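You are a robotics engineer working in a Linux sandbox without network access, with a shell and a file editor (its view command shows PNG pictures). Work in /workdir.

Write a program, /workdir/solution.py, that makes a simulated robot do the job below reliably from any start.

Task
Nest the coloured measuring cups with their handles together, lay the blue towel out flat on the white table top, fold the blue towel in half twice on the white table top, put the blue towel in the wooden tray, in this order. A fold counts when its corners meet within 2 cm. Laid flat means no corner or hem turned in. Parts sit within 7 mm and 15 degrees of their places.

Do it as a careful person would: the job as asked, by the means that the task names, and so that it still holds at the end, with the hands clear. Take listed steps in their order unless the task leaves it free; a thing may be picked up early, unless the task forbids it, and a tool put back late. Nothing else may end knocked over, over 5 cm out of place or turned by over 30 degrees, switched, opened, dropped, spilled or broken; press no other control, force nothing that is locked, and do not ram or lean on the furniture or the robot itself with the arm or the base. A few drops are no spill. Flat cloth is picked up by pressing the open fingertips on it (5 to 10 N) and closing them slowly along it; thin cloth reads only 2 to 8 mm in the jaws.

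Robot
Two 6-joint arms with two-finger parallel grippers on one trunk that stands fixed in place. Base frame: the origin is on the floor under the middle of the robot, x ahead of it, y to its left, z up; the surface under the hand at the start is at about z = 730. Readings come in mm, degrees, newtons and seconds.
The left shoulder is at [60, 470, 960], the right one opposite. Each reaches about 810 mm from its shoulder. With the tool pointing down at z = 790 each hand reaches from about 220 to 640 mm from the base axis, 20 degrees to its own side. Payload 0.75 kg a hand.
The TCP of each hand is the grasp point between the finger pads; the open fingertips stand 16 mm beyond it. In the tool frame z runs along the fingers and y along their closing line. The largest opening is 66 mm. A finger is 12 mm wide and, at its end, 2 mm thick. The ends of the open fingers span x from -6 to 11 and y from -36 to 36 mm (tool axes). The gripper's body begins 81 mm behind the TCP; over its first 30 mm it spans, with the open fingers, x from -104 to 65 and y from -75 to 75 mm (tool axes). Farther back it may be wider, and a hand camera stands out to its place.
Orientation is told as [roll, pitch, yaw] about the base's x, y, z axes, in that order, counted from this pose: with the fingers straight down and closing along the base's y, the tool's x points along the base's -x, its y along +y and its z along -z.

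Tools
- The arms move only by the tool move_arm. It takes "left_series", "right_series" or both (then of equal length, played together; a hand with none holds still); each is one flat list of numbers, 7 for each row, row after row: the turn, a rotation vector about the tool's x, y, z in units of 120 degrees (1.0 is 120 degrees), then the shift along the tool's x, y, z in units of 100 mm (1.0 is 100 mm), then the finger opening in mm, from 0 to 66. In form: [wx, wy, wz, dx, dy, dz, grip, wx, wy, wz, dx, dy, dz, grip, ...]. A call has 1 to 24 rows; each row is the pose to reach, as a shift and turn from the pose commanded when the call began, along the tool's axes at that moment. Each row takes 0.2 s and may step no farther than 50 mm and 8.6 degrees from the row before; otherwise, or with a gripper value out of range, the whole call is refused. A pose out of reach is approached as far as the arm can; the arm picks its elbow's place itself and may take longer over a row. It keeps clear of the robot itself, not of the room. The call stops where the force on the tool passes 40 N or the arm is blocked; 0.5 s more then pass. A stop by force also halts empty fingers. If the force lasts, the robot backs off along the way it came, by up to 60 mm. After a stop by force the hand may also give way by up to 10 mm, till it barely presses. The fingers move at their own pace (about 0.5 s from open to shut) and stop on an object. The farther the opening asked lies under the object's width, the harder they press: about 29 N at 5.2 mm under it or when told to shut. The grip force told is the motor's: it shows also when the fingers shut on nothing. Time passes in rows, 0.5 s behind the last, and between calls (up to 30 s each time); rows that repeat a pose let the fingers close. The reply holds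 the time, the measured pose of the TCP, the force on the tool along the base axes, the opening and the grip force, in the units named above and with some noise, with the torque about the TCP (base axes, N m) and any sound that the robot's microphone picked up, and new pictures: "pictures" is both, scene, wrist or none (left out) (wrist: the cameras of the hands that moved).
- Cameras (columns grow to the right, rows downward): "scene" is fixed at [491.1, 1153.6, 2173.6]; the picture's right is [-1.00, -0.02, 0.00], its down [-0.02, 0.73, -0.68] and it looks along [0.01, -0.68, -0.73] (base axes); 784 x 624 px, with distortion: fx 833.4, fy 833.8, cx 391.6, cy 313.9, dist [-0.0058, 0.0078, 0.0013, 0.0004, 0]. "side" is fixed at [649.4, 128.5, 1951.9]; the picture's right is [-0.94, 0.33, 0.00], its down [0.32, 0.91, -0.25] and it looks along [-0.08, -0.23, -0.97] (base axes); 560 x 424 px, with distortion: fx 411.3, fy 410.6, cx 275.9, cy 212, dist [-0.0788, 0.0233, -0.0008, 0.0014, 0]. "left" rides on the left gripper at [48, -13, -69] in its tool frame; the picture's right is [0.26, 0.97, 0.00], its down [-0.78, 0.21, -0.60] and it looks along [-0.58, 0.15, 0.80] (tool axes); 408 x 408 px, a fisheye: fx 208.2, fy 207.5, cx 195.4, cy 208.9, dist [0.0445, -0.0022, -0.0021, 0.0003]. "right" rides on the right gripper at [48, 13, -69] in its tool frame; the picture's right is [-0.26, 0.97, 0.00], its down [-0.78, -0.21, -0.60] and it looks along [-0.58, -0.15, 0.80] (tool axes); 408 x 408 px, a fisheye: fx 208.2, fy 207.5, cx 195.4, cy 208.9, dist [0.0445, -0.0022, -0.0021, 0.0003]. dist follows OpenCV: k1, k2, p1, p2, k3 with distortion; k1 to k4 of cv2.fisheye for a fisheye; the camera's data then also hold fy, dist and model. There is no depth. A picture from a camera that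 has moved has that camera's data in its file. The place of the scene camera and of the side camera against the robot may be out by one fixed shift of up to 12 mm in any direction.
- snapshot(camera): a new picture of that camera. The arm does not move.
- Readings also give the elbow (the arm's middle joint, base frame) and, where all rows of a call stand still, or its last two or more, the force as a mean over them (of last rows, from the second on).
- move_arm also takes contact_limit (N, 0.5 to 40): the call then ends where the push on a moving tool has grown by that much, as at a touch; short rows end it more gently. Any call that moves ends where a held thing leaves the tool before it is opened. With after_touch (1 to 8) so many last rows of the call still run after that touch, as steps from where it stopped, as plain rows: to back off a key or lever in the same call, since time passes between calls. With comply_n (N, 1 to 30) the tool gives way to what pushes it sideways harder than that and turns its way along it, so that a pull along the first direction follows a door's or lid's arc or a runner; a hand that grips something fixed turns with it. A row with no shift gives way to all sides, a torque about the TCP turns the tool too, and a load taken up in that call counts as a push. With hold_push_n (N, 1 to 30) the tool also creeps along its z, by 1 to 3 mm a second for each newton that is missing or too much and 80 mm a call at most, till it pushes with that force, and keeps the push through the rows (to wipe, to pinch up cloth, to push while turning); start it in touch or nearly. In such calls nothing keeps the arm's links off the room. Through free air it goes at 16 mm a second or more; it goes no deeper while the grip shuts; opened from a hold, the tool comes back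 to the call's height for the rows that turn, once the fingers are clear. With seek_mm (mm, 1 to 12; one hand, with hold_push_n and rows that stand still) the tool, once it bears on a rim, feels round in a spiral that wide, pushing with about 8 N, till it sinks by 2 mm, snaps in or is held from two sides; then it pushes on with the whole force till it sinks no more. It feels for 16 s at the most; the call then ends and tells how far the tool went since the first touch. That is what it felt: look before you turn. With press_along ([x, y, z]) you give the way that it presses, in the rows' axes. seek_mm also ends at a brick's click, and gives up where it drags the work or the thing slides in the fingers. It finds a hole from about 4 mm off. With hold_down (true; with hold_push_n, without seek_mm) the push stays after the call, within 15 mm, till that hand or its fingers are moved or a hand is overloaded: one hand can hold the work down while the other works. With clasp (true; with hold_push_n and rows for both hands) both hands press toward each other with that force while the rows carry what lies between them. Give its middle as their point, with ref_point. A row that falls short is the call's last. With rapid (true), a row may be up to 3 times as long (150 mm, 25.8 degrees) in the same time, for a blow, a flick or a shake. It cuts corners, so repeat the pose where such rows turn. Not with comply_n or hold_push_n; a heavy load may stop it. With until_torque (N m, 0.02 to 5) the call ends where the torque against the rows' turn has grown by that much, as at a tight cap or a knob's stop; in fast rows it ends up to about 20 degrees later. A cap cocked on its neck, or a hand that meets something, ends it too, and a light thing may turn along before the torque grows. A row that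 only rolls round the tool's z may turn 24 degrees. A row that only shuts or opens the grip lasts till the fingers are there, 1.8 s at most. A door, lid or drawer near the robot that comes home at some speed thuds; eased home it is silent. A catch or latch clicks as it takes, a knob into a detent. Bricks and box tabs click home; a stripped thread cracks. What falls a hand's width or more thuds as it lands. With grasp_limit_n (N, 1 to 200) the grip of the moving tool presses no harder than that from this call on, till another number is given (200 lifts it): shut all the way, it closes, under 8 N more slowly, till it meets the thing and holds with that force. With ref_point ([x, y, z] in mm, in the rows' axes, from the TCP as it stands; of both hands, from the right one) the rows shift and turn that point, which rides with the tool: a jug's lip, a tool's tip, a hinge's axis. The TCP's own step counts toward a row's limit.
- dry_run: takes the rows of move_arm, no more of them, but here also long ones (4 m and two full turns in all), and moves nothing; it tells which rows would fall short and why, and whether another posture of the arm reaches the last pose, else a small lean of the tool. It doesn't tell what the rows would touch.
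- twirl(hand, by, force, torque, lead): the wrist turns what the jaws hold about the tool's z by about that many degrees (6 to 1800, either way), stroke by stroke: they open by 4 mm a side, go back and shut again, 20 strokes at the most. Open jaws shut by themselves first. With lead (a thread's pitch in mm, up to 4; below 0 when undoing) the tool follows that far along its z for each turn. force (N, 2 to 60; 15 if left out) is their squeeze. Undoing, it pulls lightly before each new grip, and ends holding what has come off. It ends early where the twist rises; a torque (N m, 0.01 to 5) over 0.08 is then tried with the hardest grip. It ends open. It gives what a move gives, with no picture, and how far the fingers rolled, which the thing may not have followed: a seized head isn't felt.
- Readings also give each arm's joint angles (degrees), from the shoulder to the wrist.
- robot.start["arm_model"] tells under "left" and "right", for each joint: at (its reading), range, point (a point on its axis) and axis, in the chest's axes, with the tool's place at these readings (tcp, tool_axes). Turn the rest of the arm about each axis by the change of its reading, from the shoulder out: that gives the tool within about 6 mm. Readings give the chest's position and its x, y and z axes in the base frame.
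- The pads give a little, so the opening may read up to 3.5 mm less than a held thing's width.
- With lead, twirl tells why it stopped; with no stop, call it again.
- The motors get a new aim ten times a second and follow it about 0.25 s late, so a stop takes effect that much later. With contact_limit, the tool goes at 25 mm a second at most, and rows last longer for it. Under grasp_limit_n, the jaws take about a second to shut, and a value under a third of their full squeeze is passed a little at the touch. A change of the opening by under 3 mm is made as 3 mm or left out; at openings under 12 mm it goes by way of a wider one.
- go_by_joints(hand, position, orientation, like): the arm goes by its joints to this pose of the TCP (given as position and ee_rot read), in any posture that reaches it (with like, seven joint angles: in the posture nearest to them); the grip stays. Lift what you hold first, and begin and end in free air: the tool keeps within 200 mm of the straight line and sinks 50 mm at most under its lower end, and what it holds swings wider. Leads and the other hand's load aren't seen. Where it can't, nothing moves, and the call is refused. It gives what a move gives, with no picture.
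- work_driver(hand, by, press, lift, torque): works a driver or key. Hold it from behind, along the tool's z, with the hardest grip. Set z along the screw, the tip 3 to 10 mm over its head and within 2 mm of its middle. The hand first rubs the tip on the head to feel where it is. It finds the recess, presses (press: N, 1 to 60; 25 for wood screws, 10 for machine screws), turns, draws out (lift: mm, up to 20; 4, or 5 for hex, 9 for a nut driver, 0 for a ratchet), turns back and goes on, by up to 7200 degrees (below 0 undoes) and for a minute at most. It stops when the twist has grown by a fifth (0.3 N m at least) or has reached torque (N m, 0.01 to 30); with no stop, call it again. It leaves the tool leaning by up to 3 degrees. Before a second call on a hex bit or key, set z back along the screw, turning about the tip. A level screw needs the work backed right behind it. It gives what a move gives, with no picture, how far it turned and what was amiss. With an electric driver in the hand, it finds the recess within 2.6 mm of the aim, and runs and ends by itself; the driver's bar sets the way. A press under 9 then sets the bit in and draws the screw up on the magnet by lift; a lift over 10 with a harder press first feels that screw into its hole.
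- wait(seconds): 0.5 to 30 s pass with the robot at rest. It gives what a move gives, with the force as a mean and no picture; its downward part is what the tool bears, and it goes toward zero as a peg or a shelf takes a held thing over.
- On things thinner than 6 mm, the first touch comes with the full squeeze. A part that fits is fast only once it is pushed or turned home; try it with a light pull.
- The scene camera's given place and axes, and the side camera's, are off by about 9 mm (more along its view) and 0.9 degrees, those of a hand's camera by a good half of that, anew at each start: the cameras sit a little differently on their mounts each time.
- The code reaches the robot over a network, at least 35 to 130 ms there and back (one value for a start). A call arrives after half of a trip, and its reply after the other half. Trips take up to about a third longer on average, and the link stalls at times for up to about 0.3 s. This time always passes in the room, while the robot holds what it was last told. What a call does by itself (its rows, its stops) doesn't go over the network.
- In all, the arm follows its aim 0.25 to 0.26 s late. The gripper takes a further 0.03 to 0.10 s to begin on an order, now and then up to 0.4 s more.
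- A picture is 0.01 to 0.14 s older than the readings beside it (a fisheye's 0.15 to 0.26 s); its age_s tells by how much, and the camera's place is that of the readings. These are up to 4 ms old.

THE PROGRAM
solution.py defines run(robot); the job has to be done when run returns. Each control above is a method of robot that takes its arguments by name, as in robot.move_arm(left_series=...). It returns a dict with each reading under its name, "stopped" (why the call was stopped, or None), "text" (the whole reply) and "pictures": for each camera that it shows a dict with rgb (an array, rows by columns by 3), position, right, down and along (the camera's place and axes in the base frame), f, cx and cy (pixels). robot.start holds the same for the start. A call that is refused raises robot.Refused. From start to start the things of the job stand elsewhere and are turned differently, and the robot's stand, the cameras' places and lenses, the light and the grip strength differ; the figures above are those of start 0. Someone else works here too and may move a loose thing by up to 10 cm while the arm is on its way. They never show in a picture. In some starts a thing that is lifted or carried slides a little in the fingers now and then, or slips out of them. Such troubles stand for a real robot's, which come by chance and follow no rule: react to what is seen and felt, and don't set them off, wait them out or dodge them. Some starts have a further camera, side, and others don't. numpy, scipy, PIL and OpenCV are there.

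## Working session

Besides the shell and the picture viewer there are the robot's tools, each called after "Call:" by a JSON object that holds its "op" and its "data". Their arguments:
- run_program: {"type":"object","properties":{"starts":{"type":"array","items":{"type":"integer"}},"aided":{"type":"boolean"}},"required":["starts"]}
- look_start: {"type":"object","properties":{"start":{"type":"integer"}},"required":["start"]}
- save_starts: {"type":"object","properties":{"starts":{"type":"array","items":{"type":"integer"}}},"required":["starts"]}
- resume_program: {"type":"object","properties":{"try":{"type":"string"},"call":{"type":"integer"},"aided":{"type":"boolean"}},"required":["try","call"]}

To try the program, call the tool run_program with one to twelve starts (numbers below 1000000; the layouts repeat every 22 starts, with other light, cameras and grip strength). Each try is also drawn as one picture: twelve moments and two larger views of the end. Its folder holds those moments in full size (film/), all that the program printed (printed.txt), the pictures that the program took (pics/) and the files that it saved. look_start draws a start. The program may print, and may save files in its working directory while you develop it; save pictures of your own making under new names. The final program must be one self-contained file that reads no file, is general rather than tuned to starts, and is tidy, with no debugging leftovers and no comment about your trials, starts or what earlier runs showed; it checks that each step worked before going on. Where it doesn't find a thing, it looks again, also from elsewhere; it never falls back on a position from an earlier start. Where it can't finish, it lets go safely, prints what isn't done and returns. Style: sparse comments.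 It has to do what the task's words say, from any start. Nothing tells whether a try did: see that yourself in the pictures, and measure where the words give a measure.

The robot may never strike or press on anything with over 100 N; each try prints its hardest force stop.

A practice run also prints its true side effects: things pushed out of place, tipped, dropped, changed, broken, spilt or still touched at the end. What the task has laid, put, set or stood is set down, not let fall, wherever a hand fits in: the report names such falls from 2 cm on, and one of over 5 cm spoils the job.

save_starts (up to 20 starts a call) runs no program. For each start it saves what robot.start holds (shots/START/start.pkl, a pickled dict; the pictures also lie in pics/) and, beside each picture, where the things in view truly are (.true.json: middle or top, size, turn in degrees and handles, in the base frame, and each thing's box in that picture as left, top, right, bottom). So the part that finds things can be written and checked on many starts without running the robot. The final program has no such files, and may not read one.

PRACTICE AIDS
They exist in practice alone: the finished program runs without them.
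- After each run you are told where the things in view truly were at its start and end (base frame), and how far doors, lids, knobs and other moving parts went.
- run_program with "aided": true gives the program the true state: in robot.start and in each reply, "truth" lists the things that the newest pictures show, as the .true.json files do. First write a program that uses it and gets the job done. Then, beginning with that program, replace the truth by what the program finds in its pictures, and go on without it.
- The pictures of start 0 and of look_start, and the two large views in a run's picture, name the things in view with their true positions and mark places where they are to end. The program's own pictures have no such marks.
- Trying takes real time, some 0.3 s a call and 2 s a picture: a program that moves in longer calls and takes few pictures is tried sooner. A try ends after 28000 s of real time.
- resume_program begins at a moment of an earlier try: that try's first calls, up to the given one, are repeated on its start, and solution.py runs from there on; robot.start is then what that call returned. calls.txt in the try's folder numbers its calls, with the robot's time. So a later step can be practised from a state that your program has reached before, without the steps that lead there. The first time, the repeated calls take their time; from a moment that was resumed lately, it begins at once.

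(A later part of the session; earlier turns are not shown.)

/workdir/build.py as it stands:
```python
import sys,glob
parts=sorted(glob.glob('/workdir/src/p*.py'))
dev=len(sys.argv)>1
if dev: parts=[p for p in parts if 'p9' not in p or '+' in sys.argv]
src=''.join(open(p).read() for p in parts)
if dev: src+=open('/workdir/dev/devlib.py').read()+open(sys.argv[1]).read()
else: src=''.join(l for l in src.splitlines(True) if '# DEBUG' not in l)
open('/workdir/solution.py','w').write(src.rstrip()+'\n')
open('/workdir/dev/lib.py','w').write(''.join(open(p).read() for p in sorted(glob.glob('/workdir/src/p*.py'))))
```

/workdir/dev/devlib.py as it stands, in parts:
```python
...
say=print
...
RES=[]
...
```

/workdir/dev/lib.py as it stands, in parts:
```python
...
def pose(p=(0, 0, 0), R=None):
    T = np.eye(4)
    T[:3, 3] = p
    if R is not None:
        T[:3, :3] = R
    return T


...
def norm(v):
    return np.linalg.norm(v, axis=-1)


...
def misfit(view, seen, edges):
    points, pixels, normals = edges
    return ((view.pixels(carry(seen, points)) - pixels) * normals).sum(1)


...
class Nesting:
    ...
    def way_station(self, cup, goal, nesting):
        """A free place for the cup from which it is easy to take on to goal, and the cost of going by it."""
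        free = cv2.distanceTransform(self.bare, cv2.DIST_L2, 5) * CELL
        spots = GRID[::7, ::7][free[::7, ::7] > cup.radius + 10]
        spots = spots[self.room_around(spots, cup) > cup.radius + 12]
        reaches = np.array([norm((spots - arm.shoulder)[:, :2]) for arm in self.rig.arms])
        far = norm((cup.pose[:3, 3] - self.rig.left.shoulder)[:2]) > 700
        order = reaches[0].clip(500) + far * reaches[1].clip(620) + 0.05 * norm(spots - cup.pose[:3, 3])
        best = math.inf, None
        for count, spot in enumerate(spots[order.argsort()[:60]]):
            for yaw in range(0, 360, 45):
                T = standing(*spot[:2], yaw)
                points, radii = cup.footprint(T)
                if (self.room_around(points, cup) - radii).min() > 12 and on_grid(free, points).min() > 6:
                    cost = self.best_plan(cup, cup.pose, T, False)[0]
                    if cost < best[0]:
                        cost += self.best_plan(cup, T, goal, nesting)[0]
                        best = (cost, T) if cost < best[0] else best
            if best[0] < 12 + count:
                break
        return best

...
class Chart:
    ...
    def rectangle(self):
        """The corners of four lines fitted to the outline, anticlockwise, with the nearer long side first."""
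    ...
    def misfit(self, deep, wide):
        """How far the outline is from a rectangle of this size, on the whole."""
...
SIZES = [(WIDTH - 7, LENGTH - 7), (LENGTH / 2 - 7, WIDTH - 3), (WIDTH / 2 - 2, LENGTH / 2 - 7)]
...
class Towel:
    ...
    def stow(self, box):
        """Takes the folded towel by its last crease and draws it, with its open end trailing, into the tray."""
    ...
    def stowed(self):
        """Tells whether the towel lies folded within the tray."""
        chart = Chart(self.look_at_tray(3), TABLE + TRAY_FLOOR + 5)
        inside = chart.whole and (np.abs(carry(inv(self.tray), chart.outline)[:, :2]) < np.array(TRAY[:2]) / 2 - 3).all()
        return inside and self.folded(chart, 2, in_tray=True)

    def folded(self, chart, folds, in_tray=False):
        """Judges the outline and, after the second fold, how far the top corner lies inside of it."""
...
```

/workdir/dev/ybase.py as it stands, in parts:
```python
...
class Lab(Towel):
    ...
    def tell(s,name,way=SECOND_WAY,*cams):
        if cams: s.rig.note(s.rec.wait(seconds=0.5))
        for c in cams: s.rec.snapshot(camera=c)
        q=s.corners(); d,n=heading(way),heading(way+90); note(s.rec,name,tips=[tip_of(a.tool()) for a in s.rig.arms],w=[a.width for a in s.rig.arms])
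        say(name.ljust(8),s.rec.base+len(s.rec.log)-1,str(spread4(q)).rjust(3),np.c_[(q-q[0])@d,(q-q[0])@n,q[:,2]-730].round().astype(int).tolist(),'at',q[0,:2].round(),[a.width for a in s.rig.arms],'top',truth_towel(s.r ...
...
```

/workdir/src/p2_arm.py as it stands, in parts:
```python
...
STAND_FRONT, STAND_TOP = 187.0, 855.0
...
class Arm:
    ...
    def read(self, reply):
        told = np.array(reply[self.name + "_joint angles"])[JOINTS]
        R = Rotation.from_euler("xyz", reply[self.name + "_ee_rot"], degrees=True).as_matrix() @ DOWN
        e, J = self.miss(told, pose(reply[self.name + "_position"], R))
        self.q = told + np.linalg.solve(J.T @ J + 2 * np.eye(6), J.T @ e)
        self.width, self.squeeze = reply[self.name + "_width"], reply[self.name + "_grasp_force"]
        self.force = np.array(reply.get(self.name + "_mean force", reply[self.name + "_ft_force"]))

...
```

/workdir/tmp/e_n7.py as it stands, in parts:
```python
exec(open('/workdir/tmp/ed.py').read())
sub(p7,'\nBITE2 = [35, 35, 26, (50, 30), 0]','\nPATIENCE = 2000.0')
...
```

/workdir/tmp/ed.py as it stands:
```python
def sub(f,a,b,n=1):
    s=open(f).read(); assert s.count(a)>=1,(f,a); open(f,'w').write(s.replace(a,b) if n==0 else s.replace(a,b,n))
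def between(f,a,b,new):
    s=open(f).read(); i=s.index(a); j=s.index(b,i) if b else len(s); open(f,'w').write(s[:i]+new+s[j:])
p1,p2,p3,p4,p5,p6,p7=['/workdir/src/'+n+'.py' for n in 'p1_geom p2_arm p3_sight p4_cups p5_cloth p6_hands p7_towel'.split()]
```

```bash
cd /workdir; cat tmp/q/28.done; echo ------; cat dev/ybase.py; echo -----; grep -n "def resume" -A28 dev/devlib.py; grep -n "def note" -A8 dev/devlib.py;  grep -n "def probe" -A14 dev/devlib.py
```

```text
# 080_start79 618
box=np.array([[297,9,730],[280,-206,730],[417,-218,730],[452,-2,730.]]); T.take(box,38,60);  T.drag(span=34,roll=-32,marks=(1,30,41))
------
import os,glob,traceback
ROOT='074_start79'
def pop():
    for f in sorted(glob.glob('/workdir/tmp/q/*.todo')):
        try: os.rename(f,f[:-5]+'.done'); return open(f[:-5]+'.done').read()
        except OSError: pass
class Lab(Towel):
    def setup(s,rec):
        s.rec=rec; s.G=gauge(ROOT); R=pickle.load(open(f'/workdir/runs/{ROOT}/res.pkl','rb')); s.near=255
        s.cups[:]=[Cup(*k) for k in CUP_KINDS]
        for c,d in zip(s.cups,pickle.load(open(f'/workdir/runs/{ROOT}/state.pkl','rb'))['cups']): c.__dict__.update(d)
        s.tray=[e for e in R if e['label']=='stowed'][0]['tray']
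        global find_tray,bring; f,b,l=find_tray,bring,s.rig.look; find_tray=lambda v:s.tray; bring=lambda *a:None; s.rig.look=lambda *a:[None]; g=s.rig.right.grip
        s.look_at_tray(); find_tray,bring=f,b; del s.rig.look; s.rig.right.grip=g
        i=[k for k,e in enumerate(R) if e['label']=='fold1'][0]; p=carry(s.G,[e for e in R[:i] if e['label']=='scan'][-1]['truth']['own_corners'])
        o=np.argsort(-p[:,1]); top=sorted(o[:2],key=lambda k:p[k,0]); bot=sorted(o[2:],key=lambda k:p[k,0]); s.order=[top[1],bot[1],bot[0],top[0]]
    def corners(s):
        s.rec.snapshot(camera='scene'); return carry(s.G,truth_towel(s.rec)['own_corners'])[s.order]
    def tell(s,name,way=SECOND_WAY,*cams):
        if cams: s.rig.note(s.rec.wait(seconds=0.5))
        for c in cams: s.rec.snapshot(camera=c)
        q=s.corners(); d,n=heading(way),heading(way+90); note(s.rec,name,tips=[tip_of(a.tool()) for a in s.rig.arms],w=[a.width for a in s.rig.arms])
        say(name.ljust(8),s.rec.base+len(s.rec.log)-1,str(spread4(q)).rjust(3),np.c_[(q-q[0])@d,(q-q[0])@n,q[:,2]-730].round().astype(int).tolist(),'at',q[0,:2].round(),[a.width for a in s.rig.arms],'top',truth_towel(s.rec)['top_z']); return q
    def half(s,name):
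        q=s.corners(); a=unit(at(q[2]+q[3]-q[0]-q[1],0)); n=np.cross(a,UP); note(s.rec,name,tips=[0])
        say(name.ljust(8),s.rec.base+len(s.rec.log)-1,'held',np.round([(q[3]-q[2])@v for v in(a,n)]),'trail',np.round([(q[0]-q[1])@v for v in(a,n)]),'z',(q[:,2]-730).round(),'at',q[:,:2].round().tolist()); return q
    def probes(s):
        for e in RES:
            if e['label']=='upeek': say('  peek',e['guess'][:2].round(),e['corner'][:2].round(),round(e['way']))
            if e['label'] in('in','bite','uhang','uland','umid','uclosed') and e['o']:
                q=carry(s.G,e['o']['own_corners'])[s.order]; d,n=heading(SECOND_WAY),heading(SECOND_WAY+90)
                say(' ',e['label'].ljust(8),e['call']+s.rec.base,np.c_[(q-q[0])@d,(q-q[0])@n,q[:,2]-730].round().astype(int).tolist(),'at',q[0,:2].round(),'held',norm(q[2:]-e['tips'][0]).round(),e.get('w',''),(e['corner'][:2].round(),round(e['way'])) if 'corner' in e else '')
    def squeeze(s,force,opening=0):
        R=s.rig.right; s.rig.send({R:[R.aim]*3},{R:[opening]*3},landed=True,grasp_limit_n=force)
    def take(s,box,depth=48,opening=OPEN,thick=3,push=8):
        park(s.rig,s.rig.left)
        sides=[(box[k]+box[k+1],bearing(box[k+1]-box[k])-90) for k in(0,2)]; ends,s.first=max(sides,key=lambda side:heading(side[1])@heading(-50))
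        s.pin=ends/2-depth*heading(s.first); s.depth=depth
        s.lean=scoop(s.rig,s.rig.right,s.pin,s.first+180,opening,thick,push); s.tell('taken',s.first,'right')
    def drag(s,span=42,height=65,roll=20,marks=(1,10,22,30,36,41)):
        rig,arm,pin,first,lean=s.rig,s.rig.right,s.pin,s.first,s.lean; last=wrap(yaw_of(s.tray))-90; back=71-s.depth
        a,b=pin-(span+back)*heading(first),at(s.tray[:2,3],TABLE)-6*heading(last); t=np.linspace(0,1,40)[:,None]
        curve=(1-t)**3*a+3*t*(1-t)**2*(a+70*heading(first))+3*t**2*(1-t)*(b-170*heading(last))+t**3*b
        held=lambda point,h,way,roll=roll:rolled(arm,tilted(fingertips(at(point,TABLE+h),way+90,lean),roll,way+180),way+180)
        ways=unit(np.gradient(curve,axis=0)); path=[held(pin,12,first,5)]+[held(p+span*w,height,bearing(w)) for p,w in zip(curve,ways)]
        landing=[held(b+(span+x)*heading(last),h,last,r) for x,h,r in((back-14,40,roll),(back-6,18,roll),(back,14,max(0,roll)),(back+8,26,5),(back+18,50,5),(back+20,105,0))]
        k=0
        for m in marks:
            sweep(rig,[{arm:T} for T in path[k:m+1]],15); k=m+1; s.tell('drag%d'%m,bearing(ways[min(39,max(0,m-5))]),*(['right'] if m in(1,) else []))
        sweep(rig,[{arm:T} for T in path[k:]+landing[:3]],15); s.tell('landed',last); rig.fingers([arm],20); rig.move(arm,*landing[3:],step=10); s.tell('free',last,'right')
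    def ease(s,box,depth=95,angle=35,by=14,push=4):
        rig,arm=s.rig,s.rig.left; way=bearing(box[3]-box[0])-90-angle
        T=s.pinch_pose(arm,[(box[3]+depth*heading(way),way+90)],0,(0,180)); hover(rig,{arm:T},OPEN); alight(rig,{arm:T})
        rub(rig,[arm],OPEN-by,push,by/2*heading(way)); s.half('eased'); rise(rig,[arm]); s.half('lifted')
    def smooth(s,arm,point,way,by,push=3,opening=30,z=12):
        rig=s.rig; T=outstretched(arm,fingertips(at(point,TABLE+z),way)); hover(rig,{arm:T},opening); alight(rig,{arm:T}); s.tell('touch',way+180); p=tip_of(arm.tool())
        for k in range(2):
            T=arm.wanted(); stroke(rig,{arm:[shifted(T,x*by/2*heading(way)) for x in(0.33,0.67,1)]},[opening]*3,push); say('   moved',(tip_of(arm.tool())-p).round()); s.tell('smoothed',way+180)
        rise(rig,[arm]); s.tell('lifted',way+180,'right')
def run(robot):
    global QUIET; QUIET=True
    code=pop(); RUN,CALL=code.split()[1],int(code.split()[2]); rec=Rec(robot); rig=resume(rec,RUN,CALL); T=Lab(rig,[]); T.setup(rec); t0=time.time()
    try: exec(code,dict(globals(),T=T,rig=rig,rec=rec,L=rig.left,R=rig.right,GL=globals()))
    except Exception as e: say(traceback.format_exc()[-500:])
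    finally: rec.save(); pickle.dump(RES,open('res.pkl','wb')); say('clock',round(t0)%10000,round(time.time())%10000)
-----
62:def resume(rec,run,call):
63-    """call: number in calls.txt of that run"""
64-    log=pickle.load(open(f'/workdir/runs/{run}/log.pkl','rb'))
65-    total=int(open(f'/workdir/runs/{run}/calls.txt').read().strip().split('\n')[-1].split()[0]); i=call-(total-(len(log)-1)); assert i>0
66-    rig=Rig.__new__(Rig); rig.robot=rec; rig.stopped=None; rig.arms=[]
67-    for a in log[i][2]['arms']:
68-        arm=Arm.__new__(Arm); arm.__dict__.update(a); rig.arms.append(arm)
69-    rig.left,rig.right=rig.arms; rec.rig=rig; rec.base=call
70-    if 'left_width' in log[i][2]: rig.note(log[i][2])
71-    return rig
72-def report(rig): print('   ',*[f'{a.name} {tip_of(a.tool())} err {a.tool()[:3,3]-a.wanted()[:3,3]} w {a.width} g {a.squeeze} f {a.force};' for a in rig.arms])
73-def shots(rig,*names):
74-    rig.note(rig.robot.wait(seconds=0.5))
75-    for n in names: rig.robot.snapshot(camera=n)
76-def meets(c): print('   meet 0-3',(c[0]-c[3]).round(),'1-2',(c[1]-c[2]).round(),'0-1',(c[0]-c[1]).round(),'3-2',(c[3]-c[2]).round())
77-def spread4(c): return round(max(norm(a-b) for a in c for b in c))
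78-def truth_of(rec):
79-    for n,k,r in rec.log[::-1]:
80-        for o in things(r):
81-            if 'towel' in o['name']:
82-                c=np.array(o['own_corners']); d=lambda i,j:round(norm(c[i]-c[j]))
83-                return f"open {o['lies_open']} top {o['top_z']} sides {d(0,1),d(1,2),d(2,3),d(3,0)} diag {d(0,2),d(1,3)} {c.astype(int).tolist()}"
84-        if n=='snapshot': break
85-    return ''
86-
87-def truth_towel(rec):
88-    for n,k,r in rec.log[::-1][:12]:
89-        for o in things(r):
90-            if 'towel' in o['name']: return o
109:def note(rec,label,**k):
110-    o=None
111-    for n,kw,r in rec.log[::-1]:
112-        if n!='snapshot' or o is not None: break
113-        o=next((x for x in things(r) if 'towel' in x['name']),None)
114-    RES.append(dict(label=label,call=len(rec.log)-1,t=rec.t,o=o,**k))
103:def probe(rig,label,*cams):
104-    rec=rig.robot
105-    if not hasattr(rec,'log'): return
106-    if cams!=('scene',): rig.note(rec.wait(seconds=0.5))
107-    for c in cams: rec.snapshot(camera=c)
108-    note(rec,label,w=[a.width for a in rig.arms],sq=[a.squeeze for a in rig.arms],tips=[tip_of(a.tool()) for a in rig.arms])
109-def note(rec,label,**k):
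110-    o=None
111-    for n,kw,r in rec.log[::-1]:
112-        if n!='snapshot' or o is not None: break
113-        o=next((x for x in things(r) if 'towel' in x['name']),None)
114-    RES.append(dict(label=label,call=len(rec.log)-1,t=rec.t,o=o,**k))
```

```bash
cd /workdir; python3 - <<'E'
exec(open('/workdir/tmp/ed.py').read())
sub(p4,"""        order = reaches[0].clip(500) + far * reaches[1].clip(620) + 0.05 * norm(spots - cup.pose[:3, 3])
""","""        order = reaches[0].clip(500) + far * reaches[1].clip(620) + 0.05 * norm(spots - cup.pose[:3, 3])
        order += 3 * (STAND_FRONT + 95 - spots[:, 0]).clip(0)
""")
E
cat > tmp/q/31.todo <<'E'
# 080_start79 618
T.pattern=np.zeros(2); box=np.array([[297,9,730],[280,-206,730],[417,-218,730],[452,-2,730.]]); T.tell('start',0)
chart=T.chart({L:((335,70),-10),R:((335,-230),10)}); say('rect',chart.whole,chart.rectangle()[:,:2].round().tolist(),chart.misfit(*SIZES[2])); say('folded',T.folded(chart,2),RES[-1].get('shift'))
T.stow(chart.rectangle()); T.tell('free',-90,'right'); say('stowed',T.stowed(),RES[-1].get('shift'),rig.time)
E
python3 build.py dev/ybase.py
```

```text
(no output)
```

Call:
{"op": "resume_program", "data": {"try": "080_start79", "call": 618, "aided": true}}

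```text
start 79: the program ran to its end; ended at 953 s after 38 calls; force stops 0; side effects: none; picture: runs/086_start79/film.png
truly, at the start (base frame, mm): plastic measure middle [592.0, 70.0, 753.0], turned -2.0 degrees; plastic measure middle [699.0, -116.0, 753.0], turned 9.0 degrees; plastic measure middle [354.0, 179.0, 753.0], turned 149.0 degrees; plastic measure middle [392.0, -23.0, 752.0], turned 179.0 degrees; plastic measure middle [676.0, 208.0, 752.0], turned -34.0 degrees; plastic measure middle [356.0, -131.0, 752.0], turned -90.0 degrees; plastic measure middle [278.0, 30.0, 751.0], turned -97.0 degrees; blue towel middle [505.0, -273.0, 758.0], its own corners [[544.0, -275.0, 731.0], [477.0, -399.0, 731.0], [553.0, -315.0, 731.0], [487.0, -143.0, 731.0]], 18% lying open; white table top top [595.0, -240.0, 730.0], turned 90.0 degrees; wooden tray top [458.0, -545.0, 736.0], turned -89.0 degrees; wooden tray middle [458.0, -545.0, 745.0], turned -89.0 degrees
truly, at the end (base frame, mm): plastic measure middle [436.0, 179.0, 753.0], turned 1.0 degrees; plastic measure middle [437.0, 176.0, 757.0], turned 2.0 degrees; plastic measure middle [436.0, 174.0, 761.0], turned 1.0 degrees; plastic measure middle [435.0, 176.0, 764.0], turned 2.0 degrees; plastic measure middle [434.0, 175.0, 768.0], turned 1.0 degrees; plastic measure middle [435.0, 176.0, 771.0], turned -2.0 degrees; plastic measure middle [437.0, 178.0, 775.0], turned 1.0 degrees; blue towel middle [468.0, -569.0, 743.0], its own corners [[567.0, -527.0, 745.0], [574.0, -506.0, 741.0], [574.0, -499.0, 739.0], [577.0, -501.0, 738.0]], 25% lying open; white table top top [595.0, -240.0, 730.0], turned 90.0 degrees; wooden tray top [458.0, -545.0, 736.0], turned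 -89.0 degrees; wooden tray middle [458.0, -545.0, 745.0], turned -89.0 degrees
start    619  11 [[0, 0, 1], [-10, -1, 2], [-9, -4, 4], [-2, -6, 7]] at [307.  11.] [65.9, 65.9] top 744.0
rect False [[297.0, 9.0], [280.0, -206.0], [421.0, -218.0], [426.0, 1.0]] inf
folded False None
free     647  29 [[0, 0, 8], [-2, -3, 9], [5, -3, 11], [26, -10, 15]] at [ 574. -507.] [65.9, 20.0] top 780.0
stowed False None 952.9
clock 7736 7850
```

View /workdir/runs/086_start79/film.png

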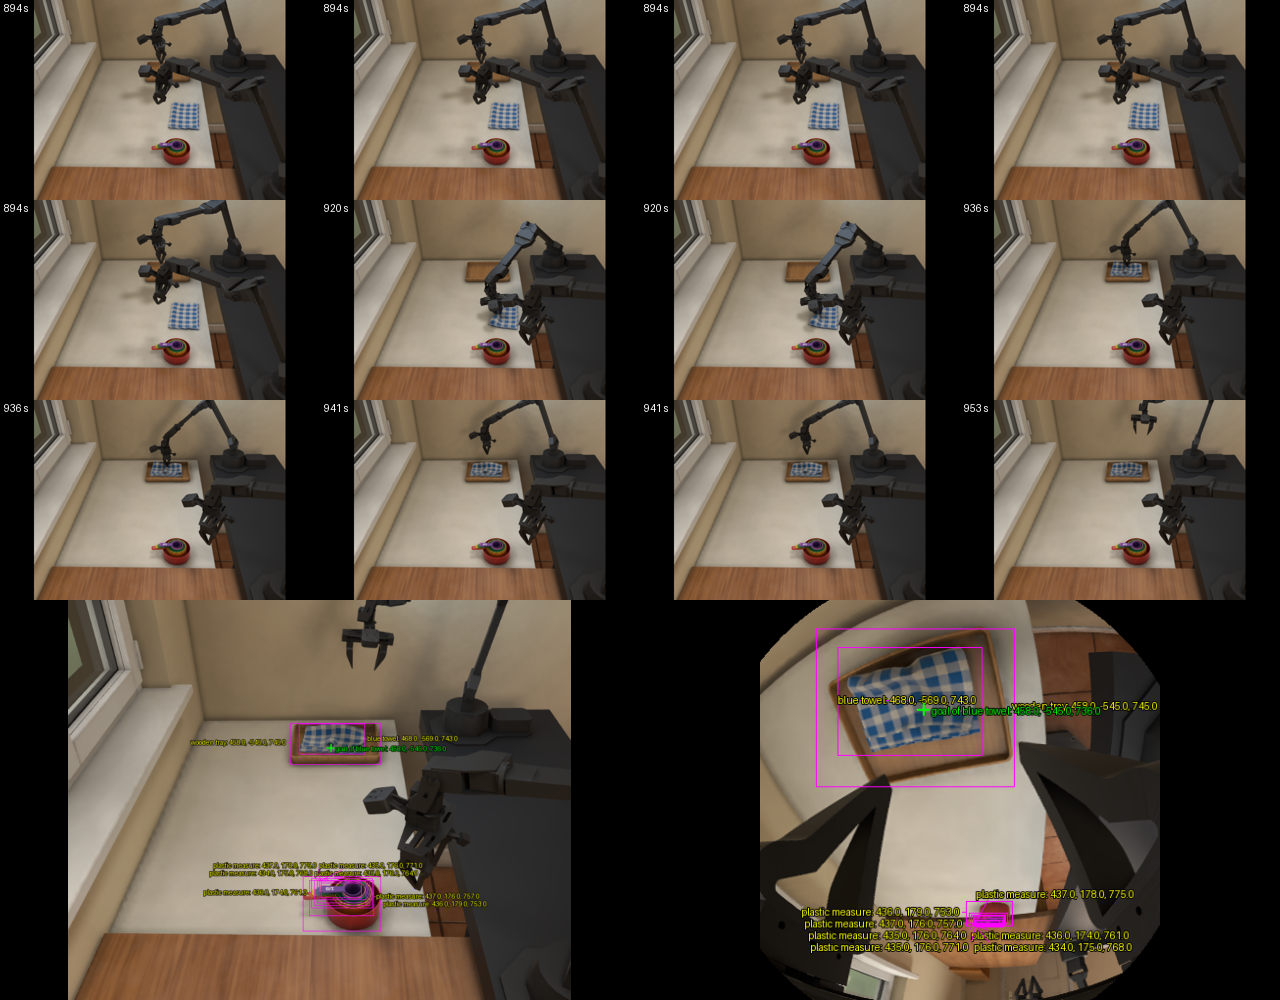

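```bash
cd /workdir; ls runs/086_start79/pics | head -40; cat runs/086_start79/calls.txt | tail -40 | cut -c1-150; cat src/p5_cloth.py
```

```text
677_scene.json
677_scene.png
678_scene.json
678_scene.png
681_left.json
681_left.png
682_right.json
682_right.png
686_right.json
686_right.png
696_right.json
696_right.png
697_scene.json
697_scene.png
701_scene.json
701_scene.png
705_right.json
705_right.png
706_scene.json
706_scene.png
709_right.json
709_right.png
712_right.json
712_right.png
715_right.json
715_right.png
617 893.6 s snapshot
618 893.8 s snapshot
619 894.1 s snapshot
620 895.7 s move_arm
621 896.7 s wait
622 896.8 s snapshot
623 896.8 s snapshot
624 898.9 s move_arm
625 901.6 s move_arm
626 902.7 s wait
627 902.7 s snapshot
628 908.1 s move_arm
629 909.0 s move_arm
630 910.4 s move_arm
631 911.4 s move_arm
632 912.3 s move_arm
633 916.1 s move_arm
634 917.3 s move_arm
635 918.4 s move_arm
636 919.5 s wait
637 919.5 s snapshot
638 919.6 s snapshot
639 925.3 s move_arm
640 930.6 s move_arm
641 936.0 s move_arm
642 936.0 s snapshot
643 937.0 s move_arm
644 939.8 s move_arm
645 940.8 s wait
646 940.9 s snapshot
647 941.0 s snapshot
648 944.1 s move_arm
649 945.2 s wait
650 945.2 s snapshot
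651 947.9 s move_arm
652 948.9 s wait
653 949.0 s snapshot
654 951.8 s move_arm
655 952.9 s wait
656 952.9 s snapshot


# ---------------------------------------------------------------- seeing the towel and the tray

LENGTH, WIDTH = 430.0, 292.0
CHECKS = 36.0
TRAY = 288.0, 228.0, 30.0
TRAY_FLOOR = 6.0
MAP = np.stack(np.meshgrid(np.arange(130, 800, CELL), np.arange(-740, 360, CELL), [TABLE]), -1)[:, :, 0]


def disc(radius):
    return cv2.getStructuringElement(cv2.MORPH_ELLIPSE, (2 * round(radius / CELL) + 1,) * 2)


def on_map(image, points):
    return sample(image, (np.asarray(points)[..., :2] - MAP[0, 0, :2]) / CELL)


def blueness(view):
    r, g, b = cv2.split(view.image)
    return np.minimum(b - r, 3.5 * np.minimum(g - r, b - g)) / (b + r + 0.1)


def woodness(view):
    return np.float32((view.hue > 14) & (view.hue < 48)) * (5 * view.saturation - 1).clip(0, 1)


def mosaic(views, measure, level):
    """Lays a measure of the pictures out on MAP, favouring near views. Also tells which cells were seen."""
    points = MAP + UP * (level - TABLE)
    total = weight = 0
    for view in views:
        uv = view.project(points)
        share = sample(unblocked(view), uv) * np.float32(300 / norm(points - view.pose[:3, 3])) ** 8
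        total, weight = total + share * sample(measure(view), uv), weight + share
    return total / (weight + 1e-9), weight > 1e-4


def largest_patch(mask):
    count, labels, stats, _ = cv2.connectedComponentsWithStats(np.uint8(mask))
    if count < 2:
        return np.zeros(mask.shape, np.uint8)
    return np.uint8(binary_fill_holes(labels == 1 + stats[1:, cv2.CC_STAT_AREA].argmax()))


def outline_of(mask):
    """The mask's edge as points CELL apart, anticlockwise from above."""
    contour = max(cv2.findContours(mask, cv2.RETR_EXTERNAL, cv2.CHAIN_APPROX_NONE)[0], key=len)[::-1, 0]
    points = MAP[contour[:, 1], contour[:, 0]]
    points = (points + np.roll(points, 1, 0) + np.roll(points, -1, 0)) / 3
    run = np.r_[0, norm(np.diff(points, axis=0)).cumsum()]
    return np.stack([np.interp(np.arange(0, run[-1], CELL), run, p) for p in points.T], 1)


def line_through(points):
    """A point and a direction, running from the first of the points to the last."""
    dx, dy, x, y = cv2.fitLine(np.float32(points[:, :2]), cv2.DIST_HUBER, 2, 0.01, 0.01)[:, 0]
    along = np.array([dx, dy, 0.0])
    return np.array([x, y, TABLE]), along * (1 if along @ (points[-1] - points[0]) > 0 else -1)


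def crossing(first, second):
    (p, u), (q, v) = first, second
    return p + u * np.cross(q - p, v)[2] / (np.cross(u, v)[2] + 1e-9)


class Corner:
    """A place where the outline turns; blunt is how much of its apex is missing."""

    def __init__(self, points):
        middle = len(points) // 2
        for start, end, missing in ((13, 36, 15), (6, 28, 8)):
            before = line_through(points[middle - end:middle - start + 1])
            after = line_through(points[middle + start:middle + end + 1])
            self.angle = 180 - (bearing(after[1]) - bearing(before[1]) + 90) % 360 + 90
            self.inward = bearing(after[1]) + self.angle / 2
            self.apex = crossing(before, after) if self.angle > 20 else points[middle]
            self.blunt = norm(points - self.apex).min()
            self.tip = self.apex + heading(self.inward) * max(0, self.blunt - 5)
            self.square = abs(self.angle - 90) < 14 and self.blunt < missing
            if self.square:
                break


class Chart:
    """The towel as seen from above."""

    def __init__(self, views, level=TABLE + 1):
        self.views = views
        self.shade, seen = mosaic(views, blueness, level)
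        strongest = cv2.dilate(self.shade, disc(7))
        blue = (self.shade > 0.07) & (self.shade > 0.4 * strongest) & (cv2.dilate(strongest, disc(20)) > 0.22)
        self.mask = largest_patch(cv2.morphologyEx(np.uint8(blue), cv2.MORPH_CLOSE, disc(24)))
        self.area = self.mask.sum() * CELL**2
        self.found = self.area > 2500
        self.corners, self.whole = [], False
        if not self.found:
            return
        self.middle = MAP[self.mask > 0].mean(0)
        self.outline = points = outline_of(self.mask)
        unseen = on_map(cv2.dilate(np.uint8(~seen), disc(12)), points[None])[0] > 0
        self.whole = not unseen.any()
        back, on = unit(points - np.roll(points, 20, 0)), unit(np.roll(points, -20, 0) - points)
        turning = np.degrees(np.arctan2(np.cross(back, on)[:, 2], (back * on).sum(1)))
        for k in np.flatnonzero((turning > 42) & (turning == maximum_filter1d(turning, 41, mode="wrap"))):
            near = np.arange(k - 36, k + 37) % len(points)
            if not unseen[near[23:-23]].any():
                self.corners.append(Corner(points[near]))

    def hem(self, start, end):
        """From 0 to 1, how well the checks to the left of this line run along it."""
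        along = unit(end - start)
        s, t = np.meshgrid(np.arange(30, norm(end - start) - 30, CELL), np.arange(8, 62, CELL))
        points = start + s[..., None] * along + t[..., None] * np.cross(UP, along)
        strip, cloth = on_map(self.shade, points), on_map(self.mask, points)
        size = 27, 27
        level = cv2.blur(strip, size)
        stripes = sum(cv2.blur((cv2.blur(strip, way) - level) ** 2, size) for way in ((27, 1), (1, 27)))
        return float((cloth * stripes / (cv2.blur((strip - level) ** 2, size) + 1e-4)).mean())

    def weave(self, point):
        """The bearing of the checks around this point, give or take right angles."""
        slope = cv2.Sobel(self.shade, -1, 1, 0) + 1j * cv2.Sobel(self.shade, -1, 0, 1)
        weights = np.exp(-(norm(MAP - point) / 28) ** 2) * self.mask
        return math.degrees(np.angle((weights * slope**4 / (np.abs(slope) ** 2 + 1e-6)).sum())) / 4

    def bites(self, corner, opening):
        """The two pinches nearest to the corner that have both fingertips on the cloth and a ridge along the weave."""
        points = MAP[norm(MAP - corner.tip) < 90]
        cloth, found = cv2.erode(self.mask, disc(3)), []
        first = corner.inward + (self.weave(corner.tip + 32 * heading(corner.inward)) - corner.inward) % 90
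        for yaw in (first, first - 90):
            pads = np.array([s * heading(yaw) + t * opening / 2 * heading(yaw + 90) for s in (-8, 8) for t in (-1, 1)])
            costs = norm(points - corner.tip) + 100 * (1 - on_map(cloth, points[:, None] + pads)).sum(1)
            found.append((costs.min(), points[costs.argmin()], yaw))
        return [(point, yaw) for _, point, yaw in sorted(found, key=lambda option: option[0])]

    def near_left(self, way):
        """The nearest corner on the left of a cloth that runs about the given way, and how it truly runs."""
        points = np.roll(self.outline, -(self.outline @ heading(way + 135)).argmax(), 0)
        side, end = line_through(points[-36:-5]), line_through(points[6:50])
        return crossing(side, end), bearing(np.cross(UP, end[1]) - 0.5 * side[1])

    def bulge(self, start, end):
        """How far the outline keeps away from this line."""
        return norm(np.linspace(start, end, 30)[:, None] - self.outline).min(1).max()

    def rectangle(self):
        """The corners of four lines fitted to the outline, anticlockwise, with the nearer long side first."""
        points = self.outline
        box = np.array([at(p, TABLE) for p in cv2.boxPoints(cv2.minAreaRect(np.float32(points[:, :2])))])
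        box = box if np.cross(box[1] - box[0], box[2] - box[1])[2] > 0 else box[::-1]
        for _ in range(2):
            ways = unit(np.roll(box, -1, 0) - box)
            nearest = np.cross(ways, points[:, None] - box)[..., 2].argmin(1)
            sides = [points[nearest == k] for k in range(4)]
            if min(map(len, sides)) >= 10:
                lines = [line_through(side[(side @ way).argsort()]) for side, way in zip(sides, ways)]
                box = np.array([crossing(lines[k - 1], lines[k]) for k in range(4)])
        sides = np.roll(box, -1, 0) - box
        return np.roll(box, -(norm(sides) + np.roll(norm(sides), 2) - 0.1 * sides[:, 1]).argmax(), 0)

    def misfit(self, deep, wide):
        """How far the outline is from a rectangle of this size, on the whole."""
        if not self.whole:
            return math.inf
        box = self.rectangle()
        sides = np.roll(box, -1, 0) - box
        dents = np.cross(unit(sides), self.outline[:, None] - box)[..., 2].min(1)
        slant = (norm(box[0] - box[2]) - norm(box[1] - box[3])) / 2
        print('   misfit', norm(sides), round(dents.max()), round(dents.min()), round(slant))  # DEBUG
        return np.abs(np.r_[1.3 * dents, norm(sides) - [wide, deep] * 2, slant]).max()

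    def flaws(self, deep, wide):
        """The like, judged corner by corner, and how much of the bluntest corner is missing."""
        if not self.whole:
            return math.inf, math.inf
        box, points, apexes, blunts, skews = self.rectangle(), self.outline, [], [], []
        for k in range(4):
            outward = unit(unit(box[k] - box[k - 1]) + unit(box[k] - box[k - 3]))
            near = points[((points @ outward).argmax() + np.arange(-36, 37)) % len(points)]
            before, after = line_through(near[:24]), line_through(near[49:])
            apexes.append(crossing(before, after))
            blunts.append(((apexes[-1] - near) @ outward).min())
            skews.append(abs(wrap(bearing(after[1]) - bearing(before[1]) - 90)))
        sides = np.roll(apexes, -1, 0) - apexes
        dent = np.cross(unit(sides), points[:, None] - apexes)[..., 2].min(1).max()
        print('   flaws', norm(sides), round(dent), np.round(skews), np.round(blunts))  # DEBUG
        return max(dent, *skews, *np.abs(norm(sides) - [wide, deep] * 2) - 2), max(blunts)


def dark_stripe(shade, point, way, along):
    """How far along way the middle of the nearest dark stripe lies from point."""
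    s, t = np.meshgrid(np.arange(-CHECKS, CHECKS + 1, CELL), np.arange(8, 62, CELL))
    profile, weights = on_map(shade, point + s[..., None] * way + t[..., None] * along).mean(0), np.hanning(s.shape[1])
    wave = (profile - np.average(profile, weights=weights)) * weights * np.exp(2j * np.pi * s[0] / CHECKS)
    return np.angle(wave.sum()) * CHECKS / (2 * np.pi)


def hanging_length(view, top):
    """How far the towel reaches down from top, seen from the left."""
    aside, down = np.meshgrid(np.arange(-130, 131, CELL), np.arange(0, top[2] - TABLE, CELL))
    uv = view.project(top + aside[..., None] * heading(0) - down[..., None] * UP)
    blue = cv2.morphologyEx(np.uint8(sample(blueness(view), uv) > 0.08), cv2.MORPH_CLOSE, disc(20))
    return down[largest_patch(blue) > 0].max(initial=0)


def find_tray(views):
    """The tray's pose, with x along it, or None."""
    wood, seen = mosaic(views, woodness, TABLE + TRAY[2])
    layers = np.float32(np.dstack([wood * seen, seen]))
    x, y = np.meshgrid(*[np.arange(-180, 181, CELL)] * 2)

    def mean(weights):
        sums = cv2.filter2D(layers, -1, np.float32(weights / weights.sum()), borderType=cv2.BORDER_CONSTANT)
        return (sums[..., 0] + 0.07) / (sums[..., 1] + 0.14)

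    near = np.min([norm((MAP - view.pose[:3, 3])[..., :2]) for view in views], 0) < 330
    best = 0.42, None
    for yaw in range(-90, 90, 3):
        along, across = heading(yaw), heading(yaw + 90)
        outside = np.maximum(np.abs(x * along[0] + y * along[1]) - TRAY[0] / 2, np.abs(x * across[0] + y * across[1]) - TRAY[1] / 2)
        scores = mean((outside < 0) * np.where(outside < -20, 0.1, 1)) - mean((outside >= 0) & (outside < 16))
        cell = np.unravel_index((scores * near).argmax(), scores.shape)
        if scores[cell] > best[0]:
            best = scores[cell], standing(*MAP[cell][:2], yaw, TABLE + TRAY_FLOOR)
    print('   tray', round(float(best[0]), 2), None if best[1] is None else (best[1][:2, 3], round(yaw_of(best[1]))))  # DEBUG
    return best[1]


def near_edge(views):
    """The x from which on the table is there."""
    top, _ = mosaic(views, lambda view: np.float32((view.saturation < 0.2) | (blueness(view) > 0.07)), TABLE)
    rows = np.abs(MAP[:, 0, 1] + 100) < 200
    gaps = MAP[0, (top[rows].mean(0) < 0.7) & (MAP[0, :, 0] < 330), 0]
    return gaps.max(initial=MAP[0, 0, 0])
```

```bash
cd /workdir; python3 - <<'E'
import cv2,numpy as np
P='runs/086_start79/pics/'
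a=[cv2.resize(cv2.imread(P+n),(600,600),interpolation=cv2.INTER_CUBIC) for n in ('696_right.png','705_right.png','709_right.png')]
b=[cv2.resize(cv2.imread(P+n)[y:y+200,x:x+200],(600,600),interpolation=cv2.INTER_CUBIC) for n,x,y in (('697_scene.png',380,210),('701_scene.png',320,100),('706_scene.png',320,100))]
cv2.imwrite('tmp/m.png',np.vstack([np.hstack(a),np.hstack(b)]))
E
for r in 081 082 083 084 085; do echo $r; cat runs/${r}_*/printed.txt | cut -c1-150; done; cat src/p6_hands.py
```

```text
081
taken    630  16 [[0, 0, 1], [-11, -2, 2], [-9, -13, 4], [1, -12, 7]] at [309.   9.] [65.9, 11.8] top 756.0
drag1    634  17 [[0, 0, 1], [-10, -4, 3], [-8, -14, 4], [1, -11, 7]] at [302.  11.] [65.9, 3.7] top 819.0
drag30   637  25 [[0, 0, 1], [-10, -3, 3], [-5, -16, 4], [15, -7, 7]] at [ 525. -314.] [65.9, 3.3] top 818.0
drag41   639  32 [[0, 0, 9], [-2, -2, 11], [10, -19, 10], [30, -8, 13]] at [ 549. -453.] [65.9, 3.3] top 813.0
landed   643  39 [[0, 0, 10], [-1, -2, 10], [15, -18, 10], [37, -8, 14]] at [ 547. -470.] [65.9, 3.7] top 768.0
free     648  35 [[0, 0, 9], [-1, -2, 10], [14, -18, 10], [34, -5, 14]] at [ 547. -470.] [65.9, 19.6] top 758.0
clock 6455 6561
082
taken    630  17 [[0, 0, 1], [-10, -1, 2], [-7, 0, 4], [6, 1, 7]] at [323.  16.] [65.9, 4.8] top 757.0
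drag1    634  16 [[0, 0, 1], [-10, -1, 2], [-8, -1, 4], [5, 0, 6]] at [320.  16.] [65.9, 3.3] top 810.0
drag30   637  15 [[0, 0, 1], [-9, -2, 2], [-6, -1, 4], [5, 1, 6]] at [ 528. -332.] [65.9, 3.3] top 811.0
drag41   639  22 [[0, 0, 8], [8, -1, 9], [8, -1, 11], [21, 4, 13]] at [ 544. -465.] [65.9, 3.3] top 809.0
landed   643  29 [[0, 0, 9], [13, 2, 9], [14, 2, 11], [28, 8, 13]] at [ 541. -472.] [65.9, 3.7] top 775.0
free     648  29 [[0, 0, 9], [13, 2, 9], [13, 3, 11], [27, 9, 13]] at [ 541. -472.] [65.9, 19.6] top 778.0
clock 6617 6719
083
taken    630  19 [[0, 0, 1], [-11, 0, 2], [-7, 0, 4], [6, -2, 10]] at [326.  16.] [65.9, 4.8] top 768.0
drag1    634  16 [[0, 0, 2], [-6, -2, 3], [-4, -2, 4], [10, -3, 7]] at [326.  21.] [65.9, 3.3] top 811.0
drag30   637  17 [[0, 0, 2], [-6, -3, 3], [-2, -3, 4], [11, -2, 7]] at [ 541. -334.] [65.9, 3.3] top 809.0
drag41   639  20 [[0, 0, 8], [2, -4, 9], [4, -3, 11], [19, -1, 13]] at [ 555. -471.] [65.9, 3.3] top 811.0
landed   641  21 [[0, 0, 8], [3, -3, 9], [5, -2, 11], [20, 1, 13]] at [ 554. -477.] [65.9, 3.3] top 766.0
free     646  20 [[0, 0, 8], [2, -3, 9], [4, -2, 11], [19, 2, 13]] at [ 554. -477.] [65.9, 20.4] top 761.0
clock 6947 7059
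084
taken    630  33 [[0, 0, 1], [-10, -2, 2], [-8, -4, 4], [23, -3, 8]] at [313.  12.] [65.9, 3.0] top 769.0
drag1    634  33 [[0, 0, 1], [-11, -4, 2], [-10, -6, 4], [20, 1, 9]] at [311.  13.] [65.9, 1.9] top 806.0
drag30   637  37 [[0, 0, 1], [-12, 2, 3], [-12, 0, 4], [23, -10, 9]] at [ 576. -348.] [65.9, 1.9] top 809.0
drag41   639  42 [[0, 0, 11], [-11, 2, 16], [-11, 2, 20], [30, -5, 12]] at [ 589. -496.] [65.9, 1.9] top 815.0
landed   641  46 [[0, 0, 9], [-10, 2, 14], [-11, 2, 17], [34, -5, 13]] at [ 589. -518.] [65.9, 1.9] top 781.0
free     646  45 [[0, 0, 10], [-10, 1, 14], [-11, 0, 18], [33, -5, 13]] at [ 590. -522.] [65.9, 20.0] top 764.0
clock 7117 7225
085
taken    631  11 [[0, 0, 1], [-11, -2, 2], [-10, -2, 4], [-1, -4, 7]] at [321.  13.] [65.9, 12.6] top 760.0
drag1    636  18 [[0, 0, 2], [-10, -1, 2], [-9, 0, 3], [7, 2, 6]] at [338.  13.] [65.9, 10.4] top 835.0
drag30   639  21 [[0, 0, 1], [-10, 1, 2], [-8, 1, 3], [10, 0, 6]] at [ 551. -350.] [65.9, 9.6] top 828.0
drag41   641  23 [[0, 0, 7], [2, 1, 9], [4, 2, 10], [22, 2, 13]] at [ 567. -481.] [65.9, 8.1] top 827.0
landed   643  22 [[0, 0, 7], [1, 1, 9], [2, 3, 9], [21, 5, 13]] at [ 567. -480.] [65.9, 8.1] top 775.0
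free     648  30 [[0, 0, 7], [1, 1, 9], [5, 3, 10], [29, 5, 14]] at [ 567. -480.] [65.9, 20.4] top 783.0
clock 7279 7384


# ---------------------------------------------------------------- handling cloth

PINCH = 50.0
NIP = 7.5
PRESS = 5.0


def fingertips(point, yaw, lean=0.0, toward=None):
    """The tool's pose that has the ends of its fingers at point."""
    return hand_pose(point + UP * 6 * abs(math.sin(math.radians(lean))), yaw, lean, toward) @ pose((-PAD, 0, -TIP))


def tip_of(T):
    return carry(T, (PAD, 0, TIP))


def yaw_at(arm, T):
    """The hand's yaw, counted the way its wrist has turned to it."""
    azimuth = bearing(T[:3, 3] - arm.shoulder)
    return azimuth + wrap(bearing(T[:3, 1]) - 90 - azimuth)


def tilted(T, angle, toward):
    """Turns the tool about its fingertips so that they point more toward the given bearing."""
    return pose(tip_of(T), turn(angle * heading(toward - 90))) @ pose(-tip_of(T)) @ T


def outstretched(arm, T):
    """Leans the tool away from the shoulder as far as the reach demands."""
    toward = bearing(tip_of(T) - arm.shoulder)
    for angle in range(max(0, int(tip_of(T)[2] - arm.shoulder[2]) // 6), 112, 2):
        if strain(arm, tilted(T, angle, toward)) < 563:
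            break
    return tilted(T, angle, toward)


def rolled(arm, T, toward, most=60):
    """Like outstretched, but as far as possible by tilting toward the given bearing alone."""
    options = [tilted(T, angle, toward) for angle in range(0, most, 2)]
    return outstretched(arm, min(options, key=lambda option: max(562, strain(arm, option))))


def jaws(outer, inward, opening, roll, lean=0.0, flip=0):
    """The tool's pose with one fingertip at outer and the other inward of it, raised by the roll."""
    between = math.cos(math.radians(roll)) * heading(inward) + math.sin(math.radians(roll)) * UP
    return tilted(fingertips(outer + between * opening / 2, inward - 90 + flip, lean), roll, inward)


def astride(pin, inward, opening, thickness, lean=0.0):
    """One fingertip on the folded towel at pin, the other on the table outside its edge."""
    roll = math.degrees(math.asin(min(0.22, thickness / opening)))
    return jaws(pin - opening * math.cos(math.radians(roll)) * heading(inward), inward, opening, roll, lean)


def stroke(rig, paths, openings, push):
    """Presses the fingertips down while they slide through the poses and the openings."""
    aims, grips, closing = {}, {}, openings[-1] < openings[0]
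    for arm, path in paths.items():
        goals = [arm.goal]
        for T in path:
            goals.append(arm.solve(T, goals[-1]))
            if goals[-1] is None:
                raise Trouble(f"the {arm.name} hand cannot reach {T[:3, 3].round()}")
        aims[arm] = arm.aims(goals[:1], push / 2) + arm.aims(goals[:1] * 2 + goals[1:], push)
        grips[arm] = np.r_[[arm.grip] * 3, openings]
    rig.send(aims, grips, landed=True, grasp_limit_n=200 if closing else NIP)


def nip(rig, arms):
    """Shuts the fingers on a ridge of cloth, gently so as not to snarl it; a thick one needs more."""
    for force in (NIP, 16):
        if arms:
            rig.send({arm: [arm.aim] * 3 for arm in arms}, {arm: [0] * 3 for arm in arms}, landed=True, grasp_limit_n=force)
        arms = [arm for arm in arms if arm.width > 6.5]


def steps(start, end):
    """Openings from start to end, in steps that the gripper makes properly."""
    return np.linspace(start, end, int(abs(end - start) / 4.9) + 1)[1:]


def rub(rig, arms, opening, push=PRESS, slide=0 * UP):
    """Opens or shuts the fingers along the cloth while the hands slide by the given amount."""
    openings = steps(arms[0].grip, opening)
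    shares = np.arange(1, len(openings) + 1) / len(openings)
    stroke(rig, {arm: [shifted(arm.wanted(), slide * s) for s in shares] for arm in arms}, openings, push)


def hover(rig, poses, opening):
    for arm in poses:
        arm.grip = opening
    bring(rig, {arm: shifted(T, UP * 80) for arm, T in poses.items()})
    rig.follow({arm: [shifted(T, UP * h) for h in (55, 38)] for arm, T in poses.items()})


def alight(rig, poses):
    """Comes down from hovering until the fingertips just touch."""
    rig.lower(poses, [20, 10, 2], step=4.6)


def scoop(rig, arm, pin, inward, opening, thickness, push):
    """Takes a crease: one fingertip holds the towel down at pin while the other slides under it."""
    openings = steps(opening, max(11, opening - 52))
    lean = next((lean for lean in range(0, 45, 3) if strain(arm, astride(pin, inward, openings[-1], thickness, lean)) < 570), 45)
    start = {arm: astride(pin, inward, opening, thickness, lean)}
    hover(rig, start, opening)
    alight(rig, start)
    stroke(rig, {arm: [shifted(astride(pin, inward, opening, thickness, lean), UP * 2) for opening in openings]}, openings, push)
    nip(rig, [arm])
    if not arm.holds():
        raise Trouble("the crease did not come between the fingers")
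    return lean


def bring(rig, poses):
    goals = {arm: reach_for(arm, T) for arm, T in poses.items()}
    if any(q is None for q in goals.values()):
        raise Trouble("a place is out of reach")
    rig.travel(goals)


def rise(rig, arms, height=70.0):
    rig.follow({arm: [shifted(arm.wanted(), UP * h) for h in (8, 25, height)] for arm in arms})


def sweep(rig, stations, step=20.0):
    """Takes the hands through a list of stations, each a pose per arm, and checks that they still hold."""
    rig.follow({arm: [station[arm] for station in stations] for arm in stations[0]}, step=step)
    if not all(arm.holds() for arm in stations[0]):
        raise Trouble("the towel slipped")


def tauten(rig, pair, width, limit, step):
    """Draws the hands apart until the cloth holds them back. pair gives their poses for a width."""
    while True:
        sweep(rig, [pair(width)], 30)
        span = norm(tip_of(rig.left.tool()) - tip_of(rig.right.tool()))
        print('      span', round(width), round(width - span, 1), rig.left.force[1], rig.right.force[1])  # DEBUG
        if width - span > 8 or width >= limit:
            return min(width, span + 5)
        width = min(width + step, limit)


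def draping(hang, run):
    """Distances and heights along which hanging cloth is laid so that its lower end trails all the time."""
    heights = np.array([1.13, 1.03, 0.97, 0.915, 0.75, 0.5, 0.26, 0.1]) * hang
    trailing = np.array([0, 0, 0.12, 0.2, 0.445, 0.725, 0.91, 0.98]) * hang
    return list(zip(trailing + np.array([0, 0.2, 0.4, 0.6, 0.7, 0.8, 0.9, 0.95]) * (run - hang), heights))
```

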